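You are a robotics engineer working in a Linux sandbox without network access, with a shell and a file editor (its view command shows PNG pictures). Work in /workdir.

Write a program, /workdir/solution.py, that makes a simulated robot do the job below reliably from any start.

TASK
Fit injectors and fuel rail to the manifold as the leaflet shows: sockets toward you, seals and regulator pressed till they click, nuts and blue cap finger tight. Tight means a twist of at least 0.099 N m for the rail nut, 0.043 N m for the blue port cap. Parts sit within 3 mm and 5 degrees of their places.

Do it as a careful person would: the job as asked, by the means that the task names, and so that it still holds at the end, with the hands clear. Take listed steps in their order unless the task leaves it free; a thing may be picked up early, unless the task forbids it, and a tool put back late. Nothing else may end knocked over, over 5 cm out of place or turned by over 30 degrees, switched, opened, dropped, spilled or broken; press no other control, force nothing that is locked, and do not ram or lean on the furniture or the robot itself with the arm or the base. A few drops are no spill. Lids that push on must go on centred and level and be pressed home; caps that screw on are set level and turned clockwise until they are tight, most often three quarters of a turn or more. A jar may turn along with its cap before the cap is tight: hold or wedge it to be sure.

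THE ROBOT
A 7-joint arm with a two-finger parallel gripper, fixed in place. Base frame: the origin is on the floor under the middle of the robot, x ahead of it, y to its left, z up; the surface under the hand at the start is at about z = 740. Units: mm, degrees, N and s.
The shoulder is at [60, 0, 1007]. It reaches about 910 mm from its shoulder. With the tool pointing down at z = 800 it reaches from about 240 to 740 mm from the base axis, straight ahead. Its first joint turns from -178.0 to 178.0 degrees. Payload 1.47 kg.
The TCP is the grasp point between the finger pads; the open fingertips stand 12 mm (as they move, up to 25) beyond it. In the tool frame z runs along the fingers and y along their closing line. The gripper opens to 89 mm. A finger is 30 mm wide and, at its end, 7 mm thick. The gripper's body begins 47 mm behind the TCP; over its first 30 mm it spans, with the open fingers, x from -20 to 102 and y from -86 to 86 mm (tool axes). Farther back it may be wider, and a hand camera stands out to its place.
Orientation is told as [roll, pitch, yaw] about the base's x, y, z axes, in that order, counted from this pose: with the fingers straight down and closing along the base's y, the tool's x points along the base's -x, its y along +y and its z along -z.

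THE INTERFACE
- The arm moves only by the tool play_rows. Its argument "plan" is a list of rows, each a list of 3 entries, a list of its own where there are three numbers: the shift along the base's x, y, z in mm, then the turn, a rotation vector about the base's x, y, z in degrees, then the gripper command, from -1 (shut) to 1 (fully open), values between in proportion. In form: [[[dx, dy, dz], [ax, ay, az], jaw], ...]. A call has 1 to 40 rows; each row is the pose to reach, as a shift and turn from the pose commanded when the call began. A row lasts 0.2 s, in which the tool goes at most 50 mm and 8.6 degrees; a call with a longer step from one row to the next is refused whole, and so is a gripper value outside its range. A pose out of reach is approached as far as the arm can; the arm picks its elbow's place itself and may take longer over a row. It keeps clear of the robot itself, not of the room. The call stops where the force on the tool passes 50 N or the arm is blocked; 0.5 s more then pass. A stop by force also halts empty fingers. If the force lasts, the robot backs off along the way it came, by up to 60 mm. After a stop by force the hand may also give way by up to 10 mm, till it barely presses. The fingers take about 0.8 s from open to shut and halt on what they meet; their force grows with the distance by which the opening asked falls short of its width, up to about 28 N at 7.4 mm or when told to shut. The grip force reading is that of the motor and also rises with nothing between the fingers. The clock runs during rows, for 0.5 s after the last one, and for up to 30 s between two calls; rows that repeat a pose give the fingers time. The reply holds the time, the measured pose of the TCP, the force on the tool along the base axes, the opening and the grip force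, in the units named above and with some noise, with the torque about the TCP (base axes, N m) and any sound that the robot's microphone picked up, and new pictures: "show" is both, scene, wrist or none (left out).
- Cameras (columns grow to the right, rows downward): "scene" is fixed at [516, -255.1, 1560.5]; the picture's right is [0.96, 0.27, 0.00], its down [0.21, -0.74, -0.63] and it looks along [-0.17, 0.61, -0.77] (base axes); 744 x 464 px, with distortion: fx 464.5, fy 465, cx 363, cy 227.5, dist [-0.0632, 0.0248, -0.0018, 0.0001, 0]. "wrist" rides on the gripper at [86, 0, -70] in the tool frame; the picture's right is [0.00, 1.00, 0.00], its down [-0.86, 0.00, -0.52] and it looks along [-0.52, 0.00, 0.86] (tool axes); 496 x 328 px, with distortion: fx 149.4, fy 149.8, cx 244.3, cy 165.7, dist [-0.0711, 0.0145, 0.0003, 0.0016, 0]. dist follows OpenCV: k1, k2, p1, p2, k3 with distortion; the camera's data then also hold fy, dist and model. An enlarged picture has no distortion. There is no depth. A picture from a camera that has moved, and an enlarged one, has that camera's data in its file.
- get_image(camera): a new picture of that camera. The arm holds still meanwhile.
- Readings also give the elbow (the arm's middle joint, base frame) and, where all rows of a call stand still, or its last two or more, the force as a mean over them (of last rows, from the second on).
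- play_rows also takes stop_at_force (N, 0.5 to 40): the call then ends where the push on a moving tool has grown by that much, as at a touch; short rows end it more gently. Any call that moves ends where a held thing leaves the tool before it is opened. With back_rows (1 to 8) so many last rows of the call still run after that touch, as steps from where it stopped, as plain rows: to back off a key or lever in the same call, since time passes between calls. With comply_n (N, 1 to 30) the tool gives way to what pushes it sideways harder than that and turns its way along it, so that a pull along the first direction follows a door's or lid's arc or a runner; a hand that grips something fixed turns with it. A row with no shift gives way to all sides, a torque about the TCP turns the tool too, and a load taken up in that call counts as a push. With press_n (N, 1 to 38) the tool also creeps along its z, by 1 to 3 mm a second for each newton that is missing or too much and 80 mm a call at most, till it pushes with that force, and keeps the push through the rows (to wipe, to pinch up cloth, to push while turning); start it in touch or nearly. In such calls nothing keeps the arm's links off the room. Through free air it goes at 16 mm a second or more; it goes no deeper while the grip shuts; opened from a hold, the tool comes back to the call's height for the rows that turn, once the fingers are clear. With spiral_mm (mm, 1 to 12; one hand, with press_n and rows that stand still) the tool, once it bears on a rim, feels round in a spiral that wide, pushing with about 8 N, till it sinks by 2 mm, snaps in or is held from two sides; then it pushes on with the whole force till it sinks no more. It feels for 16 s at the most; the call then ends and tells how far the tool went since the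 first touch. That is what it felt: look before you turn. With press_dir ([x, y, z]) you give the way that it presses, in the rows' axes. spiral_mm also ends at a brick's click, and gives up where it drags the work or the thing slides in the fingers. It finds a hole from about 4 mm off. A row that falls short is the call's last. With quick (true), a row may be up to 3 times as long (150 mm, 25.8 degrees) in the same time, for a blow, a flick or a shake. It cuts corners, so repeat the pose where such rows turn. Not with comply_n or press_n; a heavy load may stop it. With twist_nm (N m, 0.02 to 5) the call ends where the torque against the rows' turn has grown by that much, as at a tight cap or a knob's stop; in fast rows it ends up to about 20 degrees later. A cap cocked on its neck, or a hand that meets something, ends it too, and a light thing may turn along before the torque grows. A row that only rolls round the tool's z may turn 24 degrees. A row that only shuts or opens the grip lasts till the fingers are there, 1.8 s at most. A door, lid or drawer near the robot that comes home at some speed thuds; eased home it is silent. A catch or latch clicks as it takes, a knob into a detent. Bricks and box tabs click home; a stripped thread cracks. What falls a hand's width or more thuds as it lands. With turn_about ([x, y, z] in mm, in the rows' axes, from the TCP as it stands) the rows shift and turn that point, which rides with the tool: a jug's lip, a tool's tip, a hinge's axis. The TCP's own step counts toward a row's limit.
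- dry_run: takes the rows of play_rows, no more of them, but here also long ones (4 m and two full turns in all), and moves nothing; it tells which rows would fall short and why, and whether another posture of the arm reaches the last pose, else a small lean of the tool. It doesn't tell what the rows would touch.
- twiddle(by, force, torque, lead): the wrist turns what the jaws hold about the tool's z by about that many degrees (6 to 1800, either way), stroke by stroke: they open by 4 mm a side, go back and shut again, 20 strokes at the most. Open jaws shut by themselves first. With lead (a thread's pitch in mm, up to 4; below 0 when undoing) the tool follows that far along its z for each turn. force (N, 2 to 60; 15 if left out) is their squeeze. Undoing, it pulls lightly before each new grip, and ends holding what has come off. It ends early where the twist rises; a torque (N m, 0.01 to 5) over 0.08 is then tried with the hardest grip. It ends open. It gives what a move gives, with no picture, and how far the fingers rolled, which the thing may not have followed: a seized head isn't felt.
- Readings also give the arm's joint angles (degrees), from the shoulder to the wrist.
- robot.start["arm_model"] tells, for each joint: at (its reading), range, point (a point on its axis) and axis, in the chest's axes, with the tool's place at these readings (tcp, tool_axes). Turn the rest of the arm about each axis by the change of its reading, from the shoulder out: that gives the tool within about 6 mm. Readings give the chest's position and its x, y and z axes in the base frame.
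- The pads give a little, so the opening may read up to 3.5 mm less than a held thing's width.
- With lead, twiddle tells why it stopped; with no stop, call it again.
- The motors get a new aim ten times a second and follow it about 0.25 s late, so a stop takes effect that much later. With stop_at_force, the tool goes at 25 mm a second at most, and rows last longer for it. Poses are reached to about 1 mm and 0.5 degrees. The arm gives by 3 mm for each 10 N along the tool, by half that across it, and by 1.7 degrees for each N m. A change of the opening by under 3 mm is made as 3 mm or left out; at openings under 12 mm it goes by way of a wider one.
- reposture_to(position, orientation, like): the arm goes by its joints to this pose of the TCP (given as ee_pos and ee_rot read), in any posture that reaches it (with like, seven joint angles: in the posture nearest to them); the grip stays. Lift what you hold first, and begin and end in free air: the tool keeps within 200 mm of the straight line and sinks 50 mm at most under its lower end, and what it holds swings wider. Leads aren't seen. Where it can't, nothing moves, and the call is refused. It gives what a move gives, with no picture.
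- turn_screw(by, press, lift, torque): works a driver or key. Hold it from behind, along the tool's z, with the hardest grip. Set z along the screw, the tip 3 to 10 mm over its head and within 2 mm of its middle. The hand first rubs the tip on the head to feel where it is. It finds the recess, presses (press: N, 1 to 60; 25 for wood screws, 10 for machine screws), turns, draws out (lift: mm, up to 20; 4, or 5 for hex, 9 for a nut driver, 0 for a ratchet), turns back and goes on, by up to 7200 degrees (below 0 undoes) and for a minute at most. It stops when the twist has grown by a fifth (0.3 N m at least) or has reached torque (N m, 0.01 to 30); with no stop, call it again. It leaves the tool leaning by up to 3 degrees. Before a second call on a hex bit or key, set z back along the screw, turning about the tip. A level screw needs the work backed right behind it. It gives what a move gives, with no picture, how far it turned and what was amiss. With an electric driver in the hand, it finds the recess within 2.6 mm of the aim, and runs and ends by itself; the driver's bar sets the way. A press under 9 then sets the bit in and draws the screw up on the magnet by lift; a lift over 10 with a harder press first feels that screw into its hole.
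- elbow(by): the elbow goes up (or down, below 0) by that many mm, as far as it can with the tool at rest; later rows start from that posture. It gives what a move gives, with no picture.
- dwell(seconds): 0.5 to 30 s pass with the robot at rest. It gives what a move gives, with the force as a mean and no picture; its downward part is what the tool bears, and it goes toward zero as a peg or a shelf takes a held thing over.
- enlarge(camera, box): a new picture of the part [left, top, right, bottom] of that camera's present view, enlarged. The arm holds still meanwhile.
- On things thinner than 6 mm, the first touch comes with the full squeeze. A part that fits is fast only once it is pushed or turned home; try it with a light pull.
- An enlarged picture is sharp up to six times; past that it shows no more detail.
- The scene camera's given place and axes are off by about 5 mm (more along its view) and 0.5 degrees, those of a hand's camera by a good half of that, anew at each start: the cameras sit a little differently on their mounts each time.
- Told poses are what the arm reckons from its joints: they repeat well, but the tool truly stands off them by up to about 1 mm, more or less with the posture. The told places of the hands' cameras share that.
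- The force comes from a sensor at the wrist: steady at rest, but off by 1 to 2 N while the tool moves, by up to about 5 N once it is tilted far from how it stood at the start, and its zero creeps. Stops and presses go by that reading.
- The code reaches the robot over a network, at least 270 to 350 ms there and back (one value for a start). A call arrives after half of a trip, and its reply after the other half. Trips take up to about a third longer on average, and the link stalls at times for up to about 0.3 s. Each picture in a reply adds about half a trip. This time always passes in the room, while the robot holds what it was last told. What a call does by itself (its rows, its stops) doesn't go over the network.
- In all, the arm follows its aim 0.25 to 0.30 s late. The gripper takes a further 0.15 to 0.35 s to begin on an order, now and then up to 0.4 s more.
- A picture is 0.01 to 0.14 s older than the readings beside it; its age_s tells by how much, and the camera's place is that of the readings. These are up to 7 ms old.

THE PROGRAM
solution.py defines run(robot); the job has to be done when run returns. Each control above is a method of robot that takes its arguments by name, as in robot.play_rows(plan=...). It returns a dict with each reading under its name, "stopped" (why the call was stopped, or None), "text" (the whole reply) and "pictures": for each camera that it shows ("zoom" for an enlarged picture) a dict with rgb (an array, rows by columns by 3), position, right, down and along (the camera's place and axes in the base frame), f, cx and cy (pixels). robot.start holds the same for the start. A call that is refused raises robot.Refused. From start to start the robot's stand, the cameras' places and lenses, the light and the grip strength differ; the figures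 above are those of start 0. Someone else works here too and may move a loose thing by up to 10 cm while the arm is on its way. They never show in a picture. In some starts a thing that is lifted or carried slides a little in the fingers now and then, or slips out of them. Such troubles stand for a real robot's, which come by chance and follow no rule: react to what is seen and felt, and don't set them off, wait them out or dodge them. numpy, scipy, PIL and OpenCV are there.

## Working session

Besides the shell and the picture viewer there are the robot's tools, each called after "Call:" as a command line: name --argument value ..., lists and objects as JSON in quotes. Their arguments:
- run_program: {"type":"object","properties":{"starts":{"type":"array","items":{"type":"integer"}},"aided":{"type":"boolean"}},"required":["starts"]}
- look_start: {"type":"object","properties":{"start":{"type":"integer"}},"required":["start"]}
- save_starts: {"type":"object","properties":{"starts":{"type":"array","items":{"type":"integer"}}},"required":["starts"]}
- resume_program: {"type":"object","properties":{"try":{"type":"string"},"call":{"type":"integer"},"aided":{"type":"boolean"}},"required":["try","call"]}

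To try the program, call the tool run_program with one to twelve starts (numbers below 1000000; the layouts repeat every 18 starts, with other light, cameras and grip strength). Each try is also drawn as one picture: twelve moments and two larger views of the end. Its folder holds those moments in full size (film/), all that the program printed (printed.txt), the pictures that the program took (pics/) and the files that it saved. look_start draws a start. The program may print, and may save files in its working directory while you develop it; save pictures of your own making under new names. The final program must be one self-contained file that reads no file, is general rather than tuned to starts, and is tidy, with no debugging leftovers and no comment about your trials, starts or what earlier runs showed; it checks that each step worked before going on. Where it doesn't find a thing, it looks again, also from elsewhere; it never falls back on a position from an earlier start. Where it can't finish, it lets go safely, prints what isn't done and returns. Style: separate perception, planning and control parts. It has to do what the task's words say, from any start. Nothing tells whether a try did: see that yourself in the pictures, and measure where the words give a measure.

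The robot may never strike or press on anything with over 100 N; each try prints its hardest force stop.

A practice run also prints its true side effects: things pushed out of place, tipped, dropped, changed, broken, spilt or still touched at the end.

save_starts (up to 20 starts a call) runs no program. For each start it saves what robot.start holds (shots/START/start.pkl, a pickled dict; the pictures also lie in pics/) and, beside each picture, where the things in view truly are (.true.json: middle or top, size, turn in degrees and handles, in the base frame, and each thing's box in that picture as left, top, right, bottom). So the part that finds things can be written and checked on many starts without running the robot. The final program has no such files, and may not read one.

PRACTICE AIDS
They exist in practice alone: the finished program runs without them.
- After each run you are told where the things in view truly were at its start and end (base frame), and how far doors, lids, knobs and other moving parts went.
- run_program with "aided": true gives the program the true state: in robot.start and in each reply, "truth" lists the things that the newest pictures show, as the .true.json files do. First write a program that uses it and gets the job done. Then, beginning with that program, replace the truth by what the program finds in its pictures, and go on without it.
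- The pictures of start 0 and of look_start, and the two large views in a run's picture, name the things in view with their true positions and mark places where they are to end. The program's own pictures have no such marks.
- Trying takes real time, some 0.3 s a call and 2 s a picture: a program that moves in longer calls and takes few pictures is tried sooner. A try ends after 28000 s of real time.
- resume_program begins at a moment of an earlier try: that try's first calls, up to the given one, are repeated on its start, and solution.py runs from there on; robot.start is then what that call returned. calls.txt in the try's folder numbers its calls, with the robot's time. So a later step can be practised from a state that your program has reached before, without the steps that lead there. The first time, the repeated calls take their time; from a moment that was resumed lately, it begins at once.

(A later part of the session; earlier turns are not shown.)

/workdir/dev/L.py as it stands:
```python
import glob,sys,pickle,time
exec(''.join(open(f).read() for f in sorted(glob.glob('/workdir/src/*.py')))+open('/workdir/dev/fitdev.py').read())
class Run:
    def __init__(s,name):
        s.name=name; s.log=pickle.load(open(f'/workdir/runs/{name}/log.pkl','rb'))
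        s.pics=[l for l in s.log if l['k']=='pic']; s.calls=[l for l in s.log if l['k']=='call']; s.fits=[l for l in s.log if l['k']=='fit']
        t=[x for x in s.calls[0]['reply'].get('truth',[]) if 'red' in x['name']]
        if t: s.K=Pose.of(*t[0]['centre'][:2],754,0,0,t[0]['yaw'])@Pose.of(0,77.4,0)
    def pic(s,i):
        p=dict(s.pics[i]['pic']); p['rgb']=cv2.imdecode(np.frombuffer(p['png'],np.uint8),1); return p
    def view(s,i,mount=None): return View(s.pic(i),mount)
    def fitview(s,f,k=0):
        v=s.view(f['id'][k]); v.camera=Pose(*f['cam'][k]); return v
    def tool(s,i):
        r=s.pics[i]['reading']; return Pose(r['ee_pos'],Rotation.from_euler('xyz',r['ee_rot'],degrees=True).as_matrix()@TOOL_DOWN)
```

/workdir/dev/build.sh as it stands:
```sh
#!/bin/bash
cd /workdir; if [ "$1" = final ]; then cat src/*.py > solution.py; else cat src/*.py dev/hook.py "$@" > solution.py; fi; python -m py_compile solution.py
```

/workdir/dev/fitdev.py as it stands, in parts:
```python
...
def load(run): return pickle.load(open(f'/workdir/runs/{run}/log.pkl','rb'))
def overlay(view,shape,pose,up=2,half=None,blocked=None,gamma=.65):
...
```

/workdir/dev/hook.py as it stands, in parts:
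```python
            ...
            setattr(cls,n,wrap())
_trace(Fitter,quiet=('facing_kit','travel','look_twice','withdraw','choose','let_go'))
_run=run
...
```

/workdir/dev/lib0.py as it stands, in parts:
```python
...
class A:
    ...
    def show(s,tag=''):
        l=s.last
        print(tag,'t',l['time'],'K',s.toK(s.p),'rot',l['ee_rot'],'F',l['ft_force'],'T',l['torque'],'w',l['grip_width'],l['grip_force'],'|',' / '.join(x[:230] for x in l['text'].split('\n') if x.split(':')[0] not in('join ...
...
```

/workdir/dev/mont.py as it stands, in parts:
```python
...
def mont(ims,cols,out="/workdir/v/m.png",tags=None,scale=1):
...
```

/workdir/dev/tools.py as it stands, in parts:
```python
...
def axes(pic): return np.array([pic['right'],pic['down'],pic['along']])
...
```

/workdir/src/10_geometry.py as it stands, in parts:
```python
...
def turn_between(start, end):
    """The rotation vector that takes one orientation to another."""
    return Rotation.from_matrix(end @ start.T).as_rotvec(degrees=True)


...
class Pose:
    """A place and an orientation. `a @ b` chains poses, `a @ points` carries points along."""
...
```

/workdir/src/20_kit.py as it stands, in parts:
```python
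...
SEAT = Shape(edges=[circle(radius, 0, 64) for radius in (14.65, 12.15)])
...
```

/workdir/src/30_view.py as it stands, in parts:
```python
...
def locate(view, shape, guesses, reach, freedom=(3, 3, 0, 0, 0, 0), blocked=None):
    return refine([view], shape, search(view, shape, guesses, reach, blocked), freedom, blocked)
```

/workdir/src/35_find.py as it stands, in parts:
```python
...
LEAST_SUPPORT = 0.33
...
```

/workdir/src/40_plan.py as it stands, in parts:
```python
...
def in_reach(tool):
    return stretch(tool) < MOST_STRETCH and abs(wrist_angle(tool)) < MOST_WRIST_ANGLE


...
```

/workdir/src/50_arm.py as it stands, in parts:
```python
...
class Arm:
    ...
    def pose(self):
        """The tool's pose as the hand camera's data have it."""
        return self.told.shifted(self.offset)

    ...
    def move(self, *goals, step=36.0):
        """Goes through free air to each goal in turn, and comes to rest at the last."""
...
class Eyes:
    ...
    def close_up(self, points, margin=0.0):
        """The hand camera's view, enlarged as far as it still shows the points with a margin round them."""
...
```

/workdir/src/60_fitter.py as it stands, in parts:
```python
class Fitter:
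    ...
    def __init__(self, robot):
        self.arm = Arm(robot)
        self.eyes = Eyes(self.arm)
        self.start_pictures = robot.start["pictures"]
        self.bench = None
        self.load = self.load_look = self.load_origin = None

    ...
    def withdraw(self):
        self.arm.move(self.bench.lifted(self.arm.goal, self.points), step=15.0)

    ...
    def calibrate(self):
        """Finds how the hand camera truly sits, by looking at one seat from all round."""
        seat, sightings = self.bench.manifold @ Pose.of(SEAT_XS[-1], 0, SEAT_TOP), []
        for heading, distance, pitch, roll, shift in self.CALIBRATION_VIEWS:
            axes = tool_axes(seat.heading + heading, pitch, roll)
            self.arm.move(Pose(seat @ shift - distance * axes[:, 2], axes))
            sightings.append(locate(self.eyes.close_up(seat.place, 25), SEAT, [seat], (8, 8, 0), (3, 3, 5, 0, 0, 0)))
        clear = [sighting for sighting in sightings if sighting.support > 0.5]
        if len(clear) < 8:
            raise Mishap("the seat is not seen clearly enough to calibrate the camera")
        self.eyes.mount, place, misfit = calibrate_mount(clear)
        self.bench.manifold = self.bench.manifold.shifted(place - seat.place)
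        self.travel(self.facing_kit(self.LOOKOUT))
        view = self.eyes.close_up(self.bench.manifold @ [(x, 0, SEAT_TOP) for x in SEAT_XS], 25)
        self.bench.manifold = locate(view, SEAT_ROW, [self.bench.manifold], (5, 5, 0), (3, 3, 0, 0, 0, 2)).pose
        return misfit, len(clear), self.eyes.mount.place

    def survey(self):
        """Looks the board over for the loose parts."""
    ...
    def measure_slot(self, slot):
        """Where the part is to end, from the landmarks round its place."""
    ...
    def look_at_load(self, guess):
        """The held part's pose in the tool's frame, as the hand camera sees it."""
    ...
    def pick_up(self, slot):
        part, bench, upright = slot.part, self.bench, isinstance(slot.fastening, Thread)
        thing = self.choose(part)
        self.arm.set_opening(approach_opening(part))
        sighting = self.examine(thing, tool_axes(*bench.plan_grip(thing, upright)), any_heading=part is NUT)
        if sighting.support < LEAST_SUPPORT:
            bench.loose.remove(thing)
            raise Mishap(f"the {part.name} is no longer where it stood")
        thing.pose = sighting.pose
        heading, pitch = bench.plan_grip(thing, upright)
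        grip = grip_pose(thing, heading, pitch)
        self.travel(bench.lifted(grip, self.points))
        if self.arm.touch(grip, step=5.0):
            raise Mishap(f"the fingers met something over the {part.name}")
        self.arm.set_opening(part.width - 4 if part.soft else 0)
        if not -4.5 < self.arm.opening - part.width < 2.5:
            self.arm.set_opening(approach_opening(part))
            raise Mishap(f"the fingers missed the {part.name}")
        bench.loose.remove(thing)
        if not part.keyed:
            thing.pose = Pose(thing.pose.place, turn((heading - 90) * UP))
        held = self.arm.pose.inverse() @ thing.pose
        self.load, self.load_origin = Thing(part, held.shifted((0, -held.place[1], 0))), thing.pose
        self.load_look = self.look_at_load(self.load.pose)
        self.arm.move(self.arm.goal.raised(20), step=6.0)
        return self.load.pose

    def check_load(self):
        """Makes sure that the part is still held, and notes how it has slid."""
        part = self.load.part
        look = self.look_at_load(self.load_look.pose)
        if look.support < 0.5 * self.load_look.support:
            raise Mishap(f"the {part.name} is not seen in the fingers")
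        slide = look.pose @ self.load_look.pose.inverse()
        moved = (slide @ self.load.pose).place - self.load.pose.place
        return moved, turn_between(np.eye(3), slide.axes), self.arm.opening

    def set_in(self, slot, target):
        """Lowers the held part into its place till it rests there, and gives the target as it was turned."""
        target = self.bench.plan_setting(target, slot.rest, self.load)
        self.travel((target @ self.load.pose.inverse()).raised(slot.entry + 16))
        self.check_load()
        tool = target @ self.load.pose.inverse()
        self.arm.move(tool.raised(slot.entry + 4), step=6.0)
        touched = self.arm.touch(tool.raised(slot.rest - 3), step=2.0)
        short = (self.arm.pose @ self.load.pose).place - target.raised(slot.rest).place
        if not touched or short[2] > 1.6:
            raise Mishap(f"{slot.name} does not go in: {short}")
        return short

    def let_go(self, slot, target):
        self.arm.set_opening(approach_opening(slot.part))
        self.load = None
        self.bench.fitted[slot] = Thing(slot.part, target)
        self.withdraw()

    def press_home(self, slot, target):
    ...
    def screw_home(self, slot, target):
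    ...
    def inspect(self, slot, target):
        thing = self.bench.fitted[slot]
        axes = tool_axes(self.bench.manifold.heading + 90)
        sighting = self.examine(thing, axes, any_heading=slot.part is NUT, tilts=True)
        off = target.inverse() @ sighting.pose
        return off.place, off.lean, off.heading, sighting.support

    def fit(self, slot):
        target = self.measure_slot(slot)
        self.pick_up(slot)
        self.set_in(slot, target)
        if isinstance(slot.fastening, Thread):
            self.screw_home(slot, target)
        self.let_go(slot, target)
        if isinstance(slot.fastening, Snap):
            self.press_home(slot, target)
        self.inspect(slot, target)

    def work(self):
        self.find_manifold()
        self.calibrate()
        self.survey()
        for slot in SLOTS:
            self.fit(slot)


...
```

Call:
run_program --starts '[6,1]' --aided true

```text
start 6: the program ran to its end; ended at 45 s after 26 calls; force stops 0; side effects: none; picture: runs/015_start6/film.png
truly, at the start (base frame, mm): yellow injector middle [334.0, 575.0, 790.0], turned -61.0 degrees; yellow injector middle [377.0, 599.0, 790.0], turned -61.0 degrees; yellow injector middle [421.0, 624.0, 790.0], turned -61.0 degrees; yellow injector middle [465.0, 648.0, 790.0], turned -61.0 degrees; rail spacer middle [654.0, 216.0, 769.0], turned -61.0 degrees; rail spacer middle [697.0, 240.0, 769.0], turned -61.0 degrees; red fuel rail middle [442.0, 333.0, 777.0], turned -61.0 degrees; black injector seal middle [367.0, 529.0, 760.0], turned -61.0 degrees; black injector seal middle [411.0, 553.0, 760.0], turned -61.0 degrees; black injector seal middle [454.0, 577.0, 760.0], turned -61.0 degrees; black injector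 seal middle [498.0, 601.0, 760.0], turned -61.0 degrees; rail nut middle [567.0, 166.0, 759.0], turned -61.0 degrees; rail nut middle [611.0, 190.0, 759.0], turned -61.0 degrees; pressure regulator middle [703.0, 178.0, 780.0], turned -61.0 degrees; blue port cap middle [622.0, 138.0, 761.0], turned -61.0 degrees
truly, at the end (base frame, mm): yellow injector middle [334.0, 575.0, 790.0], turned -61.0 degrees; yellow injector middle [377.0, 599.0, 790.0], turned -61.0 degrees; yellow injector middle [421.0, 624.0, 790.0], turned -61.0 degrees; yellow injector middle [465.0, 648.0, 790.0], turned -61.0 degrees; rail spacer middle [654.0, 216.0, 769.0], turned -61.0 degrees; rail spacer middle [697.0, 240.0, 769.0], turned -61.0 degrees; red fuel rail middle [442.0, 333.0, 777.0], turned -61.0 degrees; black injector seal middle [367.0, 529.0, 760.0], turned -61.0 degrees; black injector seal middle [411.0, 553.0, 760.0], turned -61.0 degrees; black injector seal middle [454.0, 577.0, 760.0], turned -61.0 degrees; black injector seal middle [498.0, 601.0, 760.0], turned -61.0 degrees; rail nut middle [567.0, 166.0, 759.0], turned -61.0 degrees; rail nut middle [611.0, 190.0, 759.0], turned -61.0 degrees; pressure regulator middle [703.0, 178.0, 780.0], turned -61.0 degrees; blue port cap middle [622.0, 138.0, 761.0], turned -61.0 degrees; inlet manifold middle [537.0, 386.0, 830.0], turned -61.0 degrees
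Not done: the arm does not get to its goal

start 1: the program ran to its end; ended at 303 s after 149 calls; force stops 0; side effects: none; picture: runs/015_start1/film.png
truly, at the start (base frame, mm): yellow injector middle [466.0, 136.0, 790.0], turned -106.0 degrees; yellow injector middle [514.0, 122.0, 790.0], turned -106.0 degrees; yellow injector middle [562.0, 108.0, 790.0], turned -106.0 degrees; yellow injector middle [610.0, 94.0, 790.0], turned -106.0 degrees; rail spacer middle [438.0, -344.0, 769.0], turned -106.0 degrees; rail spacer middle [486.0, -358.0, 769.0], turned -106.0 degrees; red fuel rail middle [371.0, -112.0, 777.0], turned -106.0 degrees; black injector seal middle [456.0, 79.0, 760.0], turned -106.0 degrees; black injector seal middle [504.0, 65.0, 760.0], turned -106.0 degrees; black injector seal middle [552.0, 51.0, 760.0], turned -106.0 degrees; black injector seal middle [601.0, 38.0, 760.0], turned -106.0 degrees; rail nut middle [342.0, -319.0, 759.0], turned -106.0 degrees; rail nut middle [390.0, -332.0, 759.0], turned -106.0 degrees; pressure regulator middle [447.0, -406.0, 780.0], turned -106.0 degrees; blue port cap middle [361.0, -377.0, 761.0], turned -106.0 degrees; inlet manifold middle [476.0, -142.0, 830.0], turned -106.0 degrees
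truly, at the end (base frame, mm): yellow injector middle [466.0, 136.0, 790.0], turned -106.0 degrees; yellow injector middle [514.0, 122.0, 790.0], turned -106.0 degrees; yellow injector middle [562.0, 108.0, 790.0], turned -106.0 degrees; yellow injector middle [610.0, 94.0, 790.0], turned -106.0 degrees; rail spacer middle [438.0, -344.0, 769.0], turned -106.0 degrees; rail spacer middle [486.0, -358.0, 769.0], turned -106.0 degrees; red fuel rail middle [371.0, -112.0, 777.0], turned -106.0 degrees; black injector seal middle [482.0, -13.0, 818.0], turned 164.0 degrees; black injector seal middle [459.0, -93.0, 818.0], turned 179.0 degrees; black injector seal middle [436.0, -174.0, 818.0], turned 143.0 degrees; black injector seal middle [603.0, 38.0, 760.0], turned -133.0 degrees; rail nut middle [342.0, -319.0, 759.0], turned -106.0 degrees; rail nut middle [390.0, -332.0, 759.0], turned -106.0 degrees; pressure regulator middle [447.0, -406.0, 780.0], turned -106.0 degrees; blue port cap middle [361.0, -377.0, 761.0], turned -106.0 degrees; inlet manifold middle [476.0, -142.0, 830.0], turned -106.0 degrees
Not done: a move was stopped: stopped in row 4: the held thing left the tool; the commanded pose is now the measured one
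```

```bash
cd /workdir; cat runs/015_start6/trace.txt | cut -c1-250; cat runs/015_start1/trace.txt | cut -c1-250; cat > /tmp/a.py <<'E'
exec(open('/workdir/dev/L.py').read())
R=Run('015_start6')
for c in R.calls[-8:-2]:
    r=c['reply']; print(c['call'],c['name'],r.get('joint angles'),r['text'].split('chest axes')[-1][60:400], [l for l in r['text'].split('\n') if 'short' in l or 'reach' in l])
R=Run('015_start1')
for c in R.calls[-7:]:
    r=c['reply']; print(c['call'],c['name'],r.get('ee_pos'),r.get('grip_width'),r.get('grip_force'),r.get('stopped'),len(c['kw'].get('plan',[])))
E
python /tmp/a.py
```

```text
[4 9s]  find_manifold () -> S(P[0. 0. 0.]h-0.0l0.0,0.91,#2)
[24 44s]  calibrate () RAISED Mishap the arm does not get to its goal
[24 44s] work () RAISED Mishap the arm does not get to its goal
[26 44s] real 40 s
[4 9s]  find_manifold () -> S(P[0. 0. 0.]h0.0l0.0,0.91,#2)
[30 49s]  calibrate () -> (0.15,12,[0.14 1.2  3.64])
[36 60s]  survey () -> (rai,inj,inj,inj,inj,reg,spa,spa,sea,sea,sea,sea,blu,nut,nut)
[40 79s]   measure_slot (seal 1) -> P[-126.07    0.1    57.84]h0.0l0.0
[45 90s]    examine (sealP[-206.79  -49.67    0.  ]h0.0l0.0,ndarray) -> S(P[-206.84  -49.84   -0.5 ]h0.0l0.0,0.86,#21)
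[49 100s]    look_at_load (P[ 0.05  0.   30.95]h89.9l0.2) -> S(P[-0.98 -0.12 31.88]h89.9l0.1,0.35,#23)
[50 102s]   pick_up (seal 1) -> P[ 0.05  0.   30.95]h89.9l0.2
[52 107s]     look_at_load (P[-0.98 -0.12 31.88]h89.9l0.1) -> S(P[-0.06  0.3  31.2 ]h89.9l0.2,0.67,#24)
[52 107s]    check_load () -> ([ 0.91  0.42 -0.68],[ 0.    0.16 -0.  ],20.80)
[54 112s]   set_in (seal 1,P[-126.07    0.1    57.84]h0.0l0.0) -> [0.21 0.3  0.11]
[63 131s]    !! play_rows ['heard: snap'] 
[64 133s]   press_home (seal 1,P[-126.07    0.1    57.84]h0.0l0.0) -> ([ 0.46 -0.23  1.16],[-0.04 -0.23 -0.14],[-5.23  0.76 21.78])
[68 140s]    examine (sealP[-126.07    0.1    57.84]h0.0l0.0,ndarray) -> S(P[-126.55   -0.19   57.82]h-0.0l2.5,0.62,#25)
[68 140s]   inspect (seal 1,P[-126.07    0.1    57.84]h0.0l0.0) -> ([-0.48 -0.29 -0.02],2.53,-0.01,0.62)
[68 140s]  fit (seal 1) -> None
[72 147s]   measure_slot (seal 2) -> P[-41.87  -0.14  58.07]h0.0l0.0
[77 160s]    examine (sealP[-206.89    0.1     0.  ]h0.0l0.0,ndarray) -> S(P[-206.84    0.07   -0.69]h0.0l0.0,0.87,#29)
[81 170s]    look_at_load (P[ 0.02  0.   30.45]h90.0l0.2) -> S(P[ 6.3  -0.25 33.51]h90.0l32.7,0.09,#31)
[82 172s]   pick_up (seal 2) -> P[ 0.02  0.   30.45]h90.0l0.2
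[84 177s]     look_at_load (P[ 6.3  -0.25 33.51]h90.0l32.7) -> S(P[ 4.71 -0.31 38.13]h90.0l33.2,0.21,#32)
[84 177s]    check_load () -> ([-1.61 -0.06  4.66],[-0.    0.48 -0.  ],21.30)
[86 181s]   set_in (seal 2,P[-41.87  -0.14  58.07]h0.0l0.0) -> [-0.1   0.21 -0.66]
[94 195s]    !! play_rows ['heard: snap'] 
[95 197s]   press_home (seal 2,P[-41.87  -0.14  58.07]h0.0l0.0) -> ([ 0.17 -0.3   1.29],[ 0.27 -0.3  -0.01],[-4.31  0.12 17.64])
[99 202s]    examine (sealP[-41.87  -0.14  58.07]h0.0l0.0,ndarray) -> S(P[-41.72  -0.11  57.95]h-0.0l0.2,0.71,#33)
[99 202s]   inspect (seal 2,P[-41.87  -0.14  58.07]h0.0l0.0) -> ([ 0.16  0.02 -0.12],0.20,-0.00,0.71)
[99 202s]  fit (seal 2) -> None
[103 208s]   measure_slot (seal 3) -> P[42.16 -0.41 58.1 ]h0.0l0.0
[108 221s]    examine (sealP[-207.37   50.05    0.  ]h0.0l0.0,ndarray) -> S(P[-206.73   50.17   -0.72]h0.0l0.0,0.87,#37)
[112 231s]    look_at_load (P[-0.07  0.   31.17]h90.4l0.0) -> S(P[ 0.13 -0.23 35.51]h90.4l0.7,0.03,#39)
[113 233s]   pick_up (seal 3) -> P[-0.07  0.   31.17]h90.4l0.0
[115 240s]     look_at_load (P[ 0.13 -0.23 35.51]h90.4l0.7) -> S(P[ 0.41  0.26 31.1 ]h90.4l0.4,0.75,#40)
[115 240s]    check_load () -> ([ 0.31  0.5  -4.42],[ 0.   -0.32 -0.  ],21.60)
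[117 244s]   set_in (seal 3,P[42.16 -0.41 58.1 ]h0.0l0.0) -> [ 0.13  0.12 -0.57]
[127 261s]    !! play_rows ['heard: snap'] 
[128 263s]   press_home (seal 3,P[42.16 -0.41 58.1 ]h0.0l0.0) -> ([-0.21 -0.05  1.1 ],[-0.91  0.35 -0.4 ],[-4.48  1.84 29.45])
[132 269s]    examine (sealP[42.16 -0.41 58.1 ]h0.0l0.0,ndarray) -> S(P[41.41 -0.07 57.92]h0.0l3.0,0.57,#41)
[132 269s]   inspect (seal 3,P[42.16 -0.41 58.1 ]h0.0l0.0) -> ([-0.75  0.34 -0.18],3.04,0.00,0.57)
[132 269s]  fit (seal 3) -> None
[136 275s]   measure_slot (seal 4) -> P[126.22  -0.26  58.41]h0.0l0.0
[141 288s]    examine (sealP[-207.28  100.18    0.  ]h0.0l0.0,ndarray) -> S(P[-206.77  100.07   -0.71]h0.0l0.0,0.87,#45)
[145 298s]    look_at_load (P[-0.08  0.   31.31]h90.0l0.1) -> S(P[-0.03  0.41 35.29]h90.0l0.7,0.03,#47)
[146 300s]   pick_up (seal 4) -> P[-0.08  0.   31.31]h90.0l0.1
[147 302s]    !! play_rows [] stopped in row 4: the held thing left the tool; the commanded pose is now the measured one
[147 302s]   set_in (seal 4,P[126.22  -0.26  58.41]h0.0l0.0) RAISED Mishap a move was stopped: stopped in row 4: the held thing left the tool; the commanded pose is now the me
[147 302s]  fit (seal 4) RAISED Mishap a move was stopped: stopped in row 4: the held thing left the tool; the commanded pose is now the me
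[147 302s] work () RAISED Mishap a move was stopped: stopped in row 4: the held thing left the tool; the commanded pose is now the me
[149 302s] real 398 s
19 play_rows [45.8, 25.4, -22.3, 96.7, 10.8, 60.0, 81.0]  []
20 enlarge None  []
21 play_rows [51.0, -0.9, -24.2, 127.0, 0.8, 33.8, 87.0]  []
22 enlarge None  []
23 play_rows [31.1, 62.4, -18.7, 22.0, 15.2, 113.2, 84.7]  ['out of reach, approached as far as the arm can: row 6 (row 6: the arm is stretched; short by 9.0 mm and 3.0 degrees)']
24 play_rows [31.1, 62.3, -18.7, 22.2, 15.2, 113.2, 84.7]  ['out of reach, approached as far as the arm can: row 1 (row 1: the arm is stretched; short by 8.0 mm and 3.0 degrees)']
143 play_rows [600.9, 37.9, 785.0] 34.0 0.0 None 16
144 play_rows [601.0, 37.8, 785.4] 19.2 2.9 None 1
145 enlarge None None None None 0
146 play_rows [601.1, 37.2, 805.0] 19.2 2.3 None 5
147 play_rows [591.5, 22.2, 877.0] 18.1 0.1 stopped in row 4: the held thing left the tool; the commanded pose is now the measured one 24
148 get_image None None None None 0
149 get_image None None None None 0
```

```bash
cd /workdir; cat > dev/show.py <<'E'
# usage: show.py run fitpicid... : overlays of the last fit on each picture id
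exec(open('/workdir/dev/L.py').read())
R=Run(sys.argv[1]); ims=[];tags=[]
for a in sys.argv[2:]:
    raw=a.endswith('r'); i=int(a.rstrip('r')); fs=[f for f in R.fits if i in f['id']]
    im=np.clip((R.pic(i)['rgb']/255.)**.6*280,0,255).astype(np.uint8)
    if fs and not raw:
        f=fs[-1]; im=overlay(R.fitview(f,f['id'].index(i)),eval(f['shape']),Pose(*f['pose']),up=1,gamma=.6)
    ims.append(im); tags.append(f"{i} {R.pics[i]['stack'][-1:]}")
mont(ims,3,tags=tags)
E
python dev/show.py 015_start1 23r 24r 31r 39r 47r 40; cat > /tmp/a.py <<'E'
exec(open('/workdir/dev/L.py').read())
R=Run('015_start1')
for c in R.calls:
    r=c['reply']
    if c['name']=='play_rows' and 15<r['grip_width']<25 and c['call']>45: print(c['call'],r['grip_width'],r['grip_force'],end=' | ')
E
python /tmp/a.py
```

```text
48 18.9 2.6 | 50 18.9 2.3 | 51 20.8 6.2 | 53 21.3 10.0 | 54 21.3 10.7 | 80 19.2 3.2 | 82 19.2 2.9 | 83 21.3 6.7 | 85 21.9 13.7 | 86 21.9 14.3 | 111 19.2 2.6 | 113 19.2 2.8 | 114 21.6 11.3 | 116 21.9 11.3 | 117 21.9 12.2 | 144 19.2 2.9 | 146 19.2 2.3 | 147 18.1 0.1 | 
```

View /workdir/v/m.png

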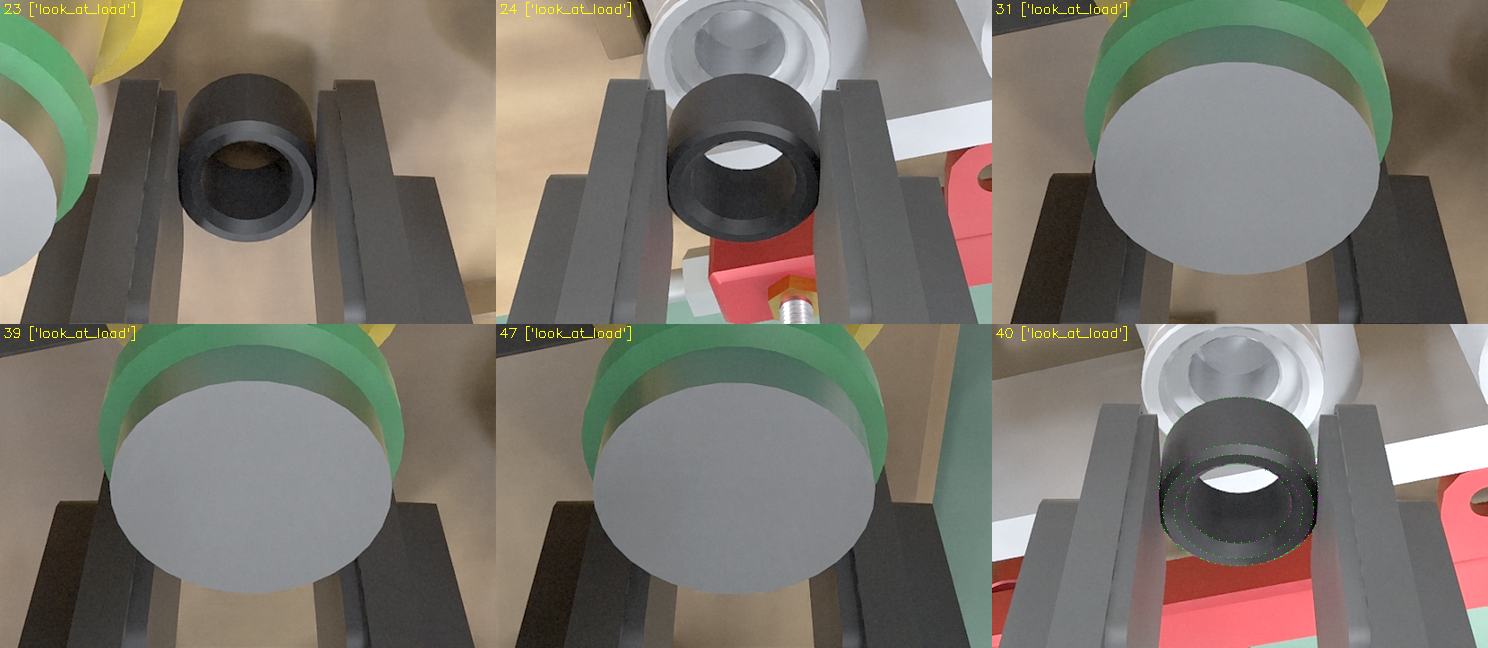

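```bash
cd /workdir
python - <<'E'
s=open('src/60_fitter.py').read()
s=s.replace('''            self.arm.move(Pose(seat @ shift - distance * axes[:, 2], axes))
            sightings.append(locate(self.eyes.close_up(seat.place, 25), SEAT, [seat], (8, 8, 0), (3, 3, 5, 0, 0, 0)))
''','''            tool = Pose(seat @ shift - distance * axes[:, 2], axes)
            if in_reach(tool):
                self.arm.move(tool)
                view = self.eyes.close_up(seat.place, 25)
                sightings.append(locate(view, SEAT, [seat], (8, 8, 0), (3, 3, 5, 0, 0, 0)))
''')
s=s.replace("self.load = self.load_look = self.load_origin = None","self.load = self.load_origin = None")
s=s.replace("        self.load_look = self.look_at_load(self.load.pose)\n","")
a=s.index("    def check_load"); b=s.index("    def set_in")
s=s[:a]+'''    def check_load(self):
        """Makes sure that the part is still held, and notes how it has slid."""
        part = self.load.part
        look = self.look_at_load(self.load.pose)
        moved, turned = look.pose.place - self.load.pose.place, turn_between(self.load.pose.axes, look.pose.axes)
        if look.support > LEAST_SUPPORT and (np.linalg.norm(moved) > 1.2 or np.linalg.norm(turned) > 3):
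            self.load.pose = look.pose
        return moved, turned, self.arm.opening

'''+s[b:]
a=s.index("    def fit(self"); b=s.index("    def work")
s=s[:a]+'''    def recover(self):
        if self.load and self.arm.opening < self.load.part.width - 3.7:
            self.load = None
        self.withdraw()
        if not self.load:
            self.survey()

    def retry(self, step, *arguments):
        for tries_left in reversed(range(self.TRIES)):
            try:
                return step(*arguments)
            except Mishap:
                if not tries_left:
                    raise
                self.recover()

    def bring(self, slot, target):
        if not self.load:
            self.pick_up(slot)
        self.set_in(slot, target)

    def fit(self, slot):
        target = self.measure_slot(slot)
        self.retry(self.bring, slot, target)
        if isinstance(slot.fastening, Thread):
            self.screw_home(slot, target)
        self.let_go(slot, target)
        if isinstance(slot.fastening, Snap):
            self.press_home(slot, target)
        self.inspect(slot, target)

'''+s[b:]
open('src/60_fitter.py','w').write(s)
s=open('dev/hook.py').read()
s=s.replace("'choose','let_go')","'choose','let_go','retry','bring','fit','work')")
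open('dev/hook.py','w').write(s)
E
dev/build.sh
```

```text
(no output)
```

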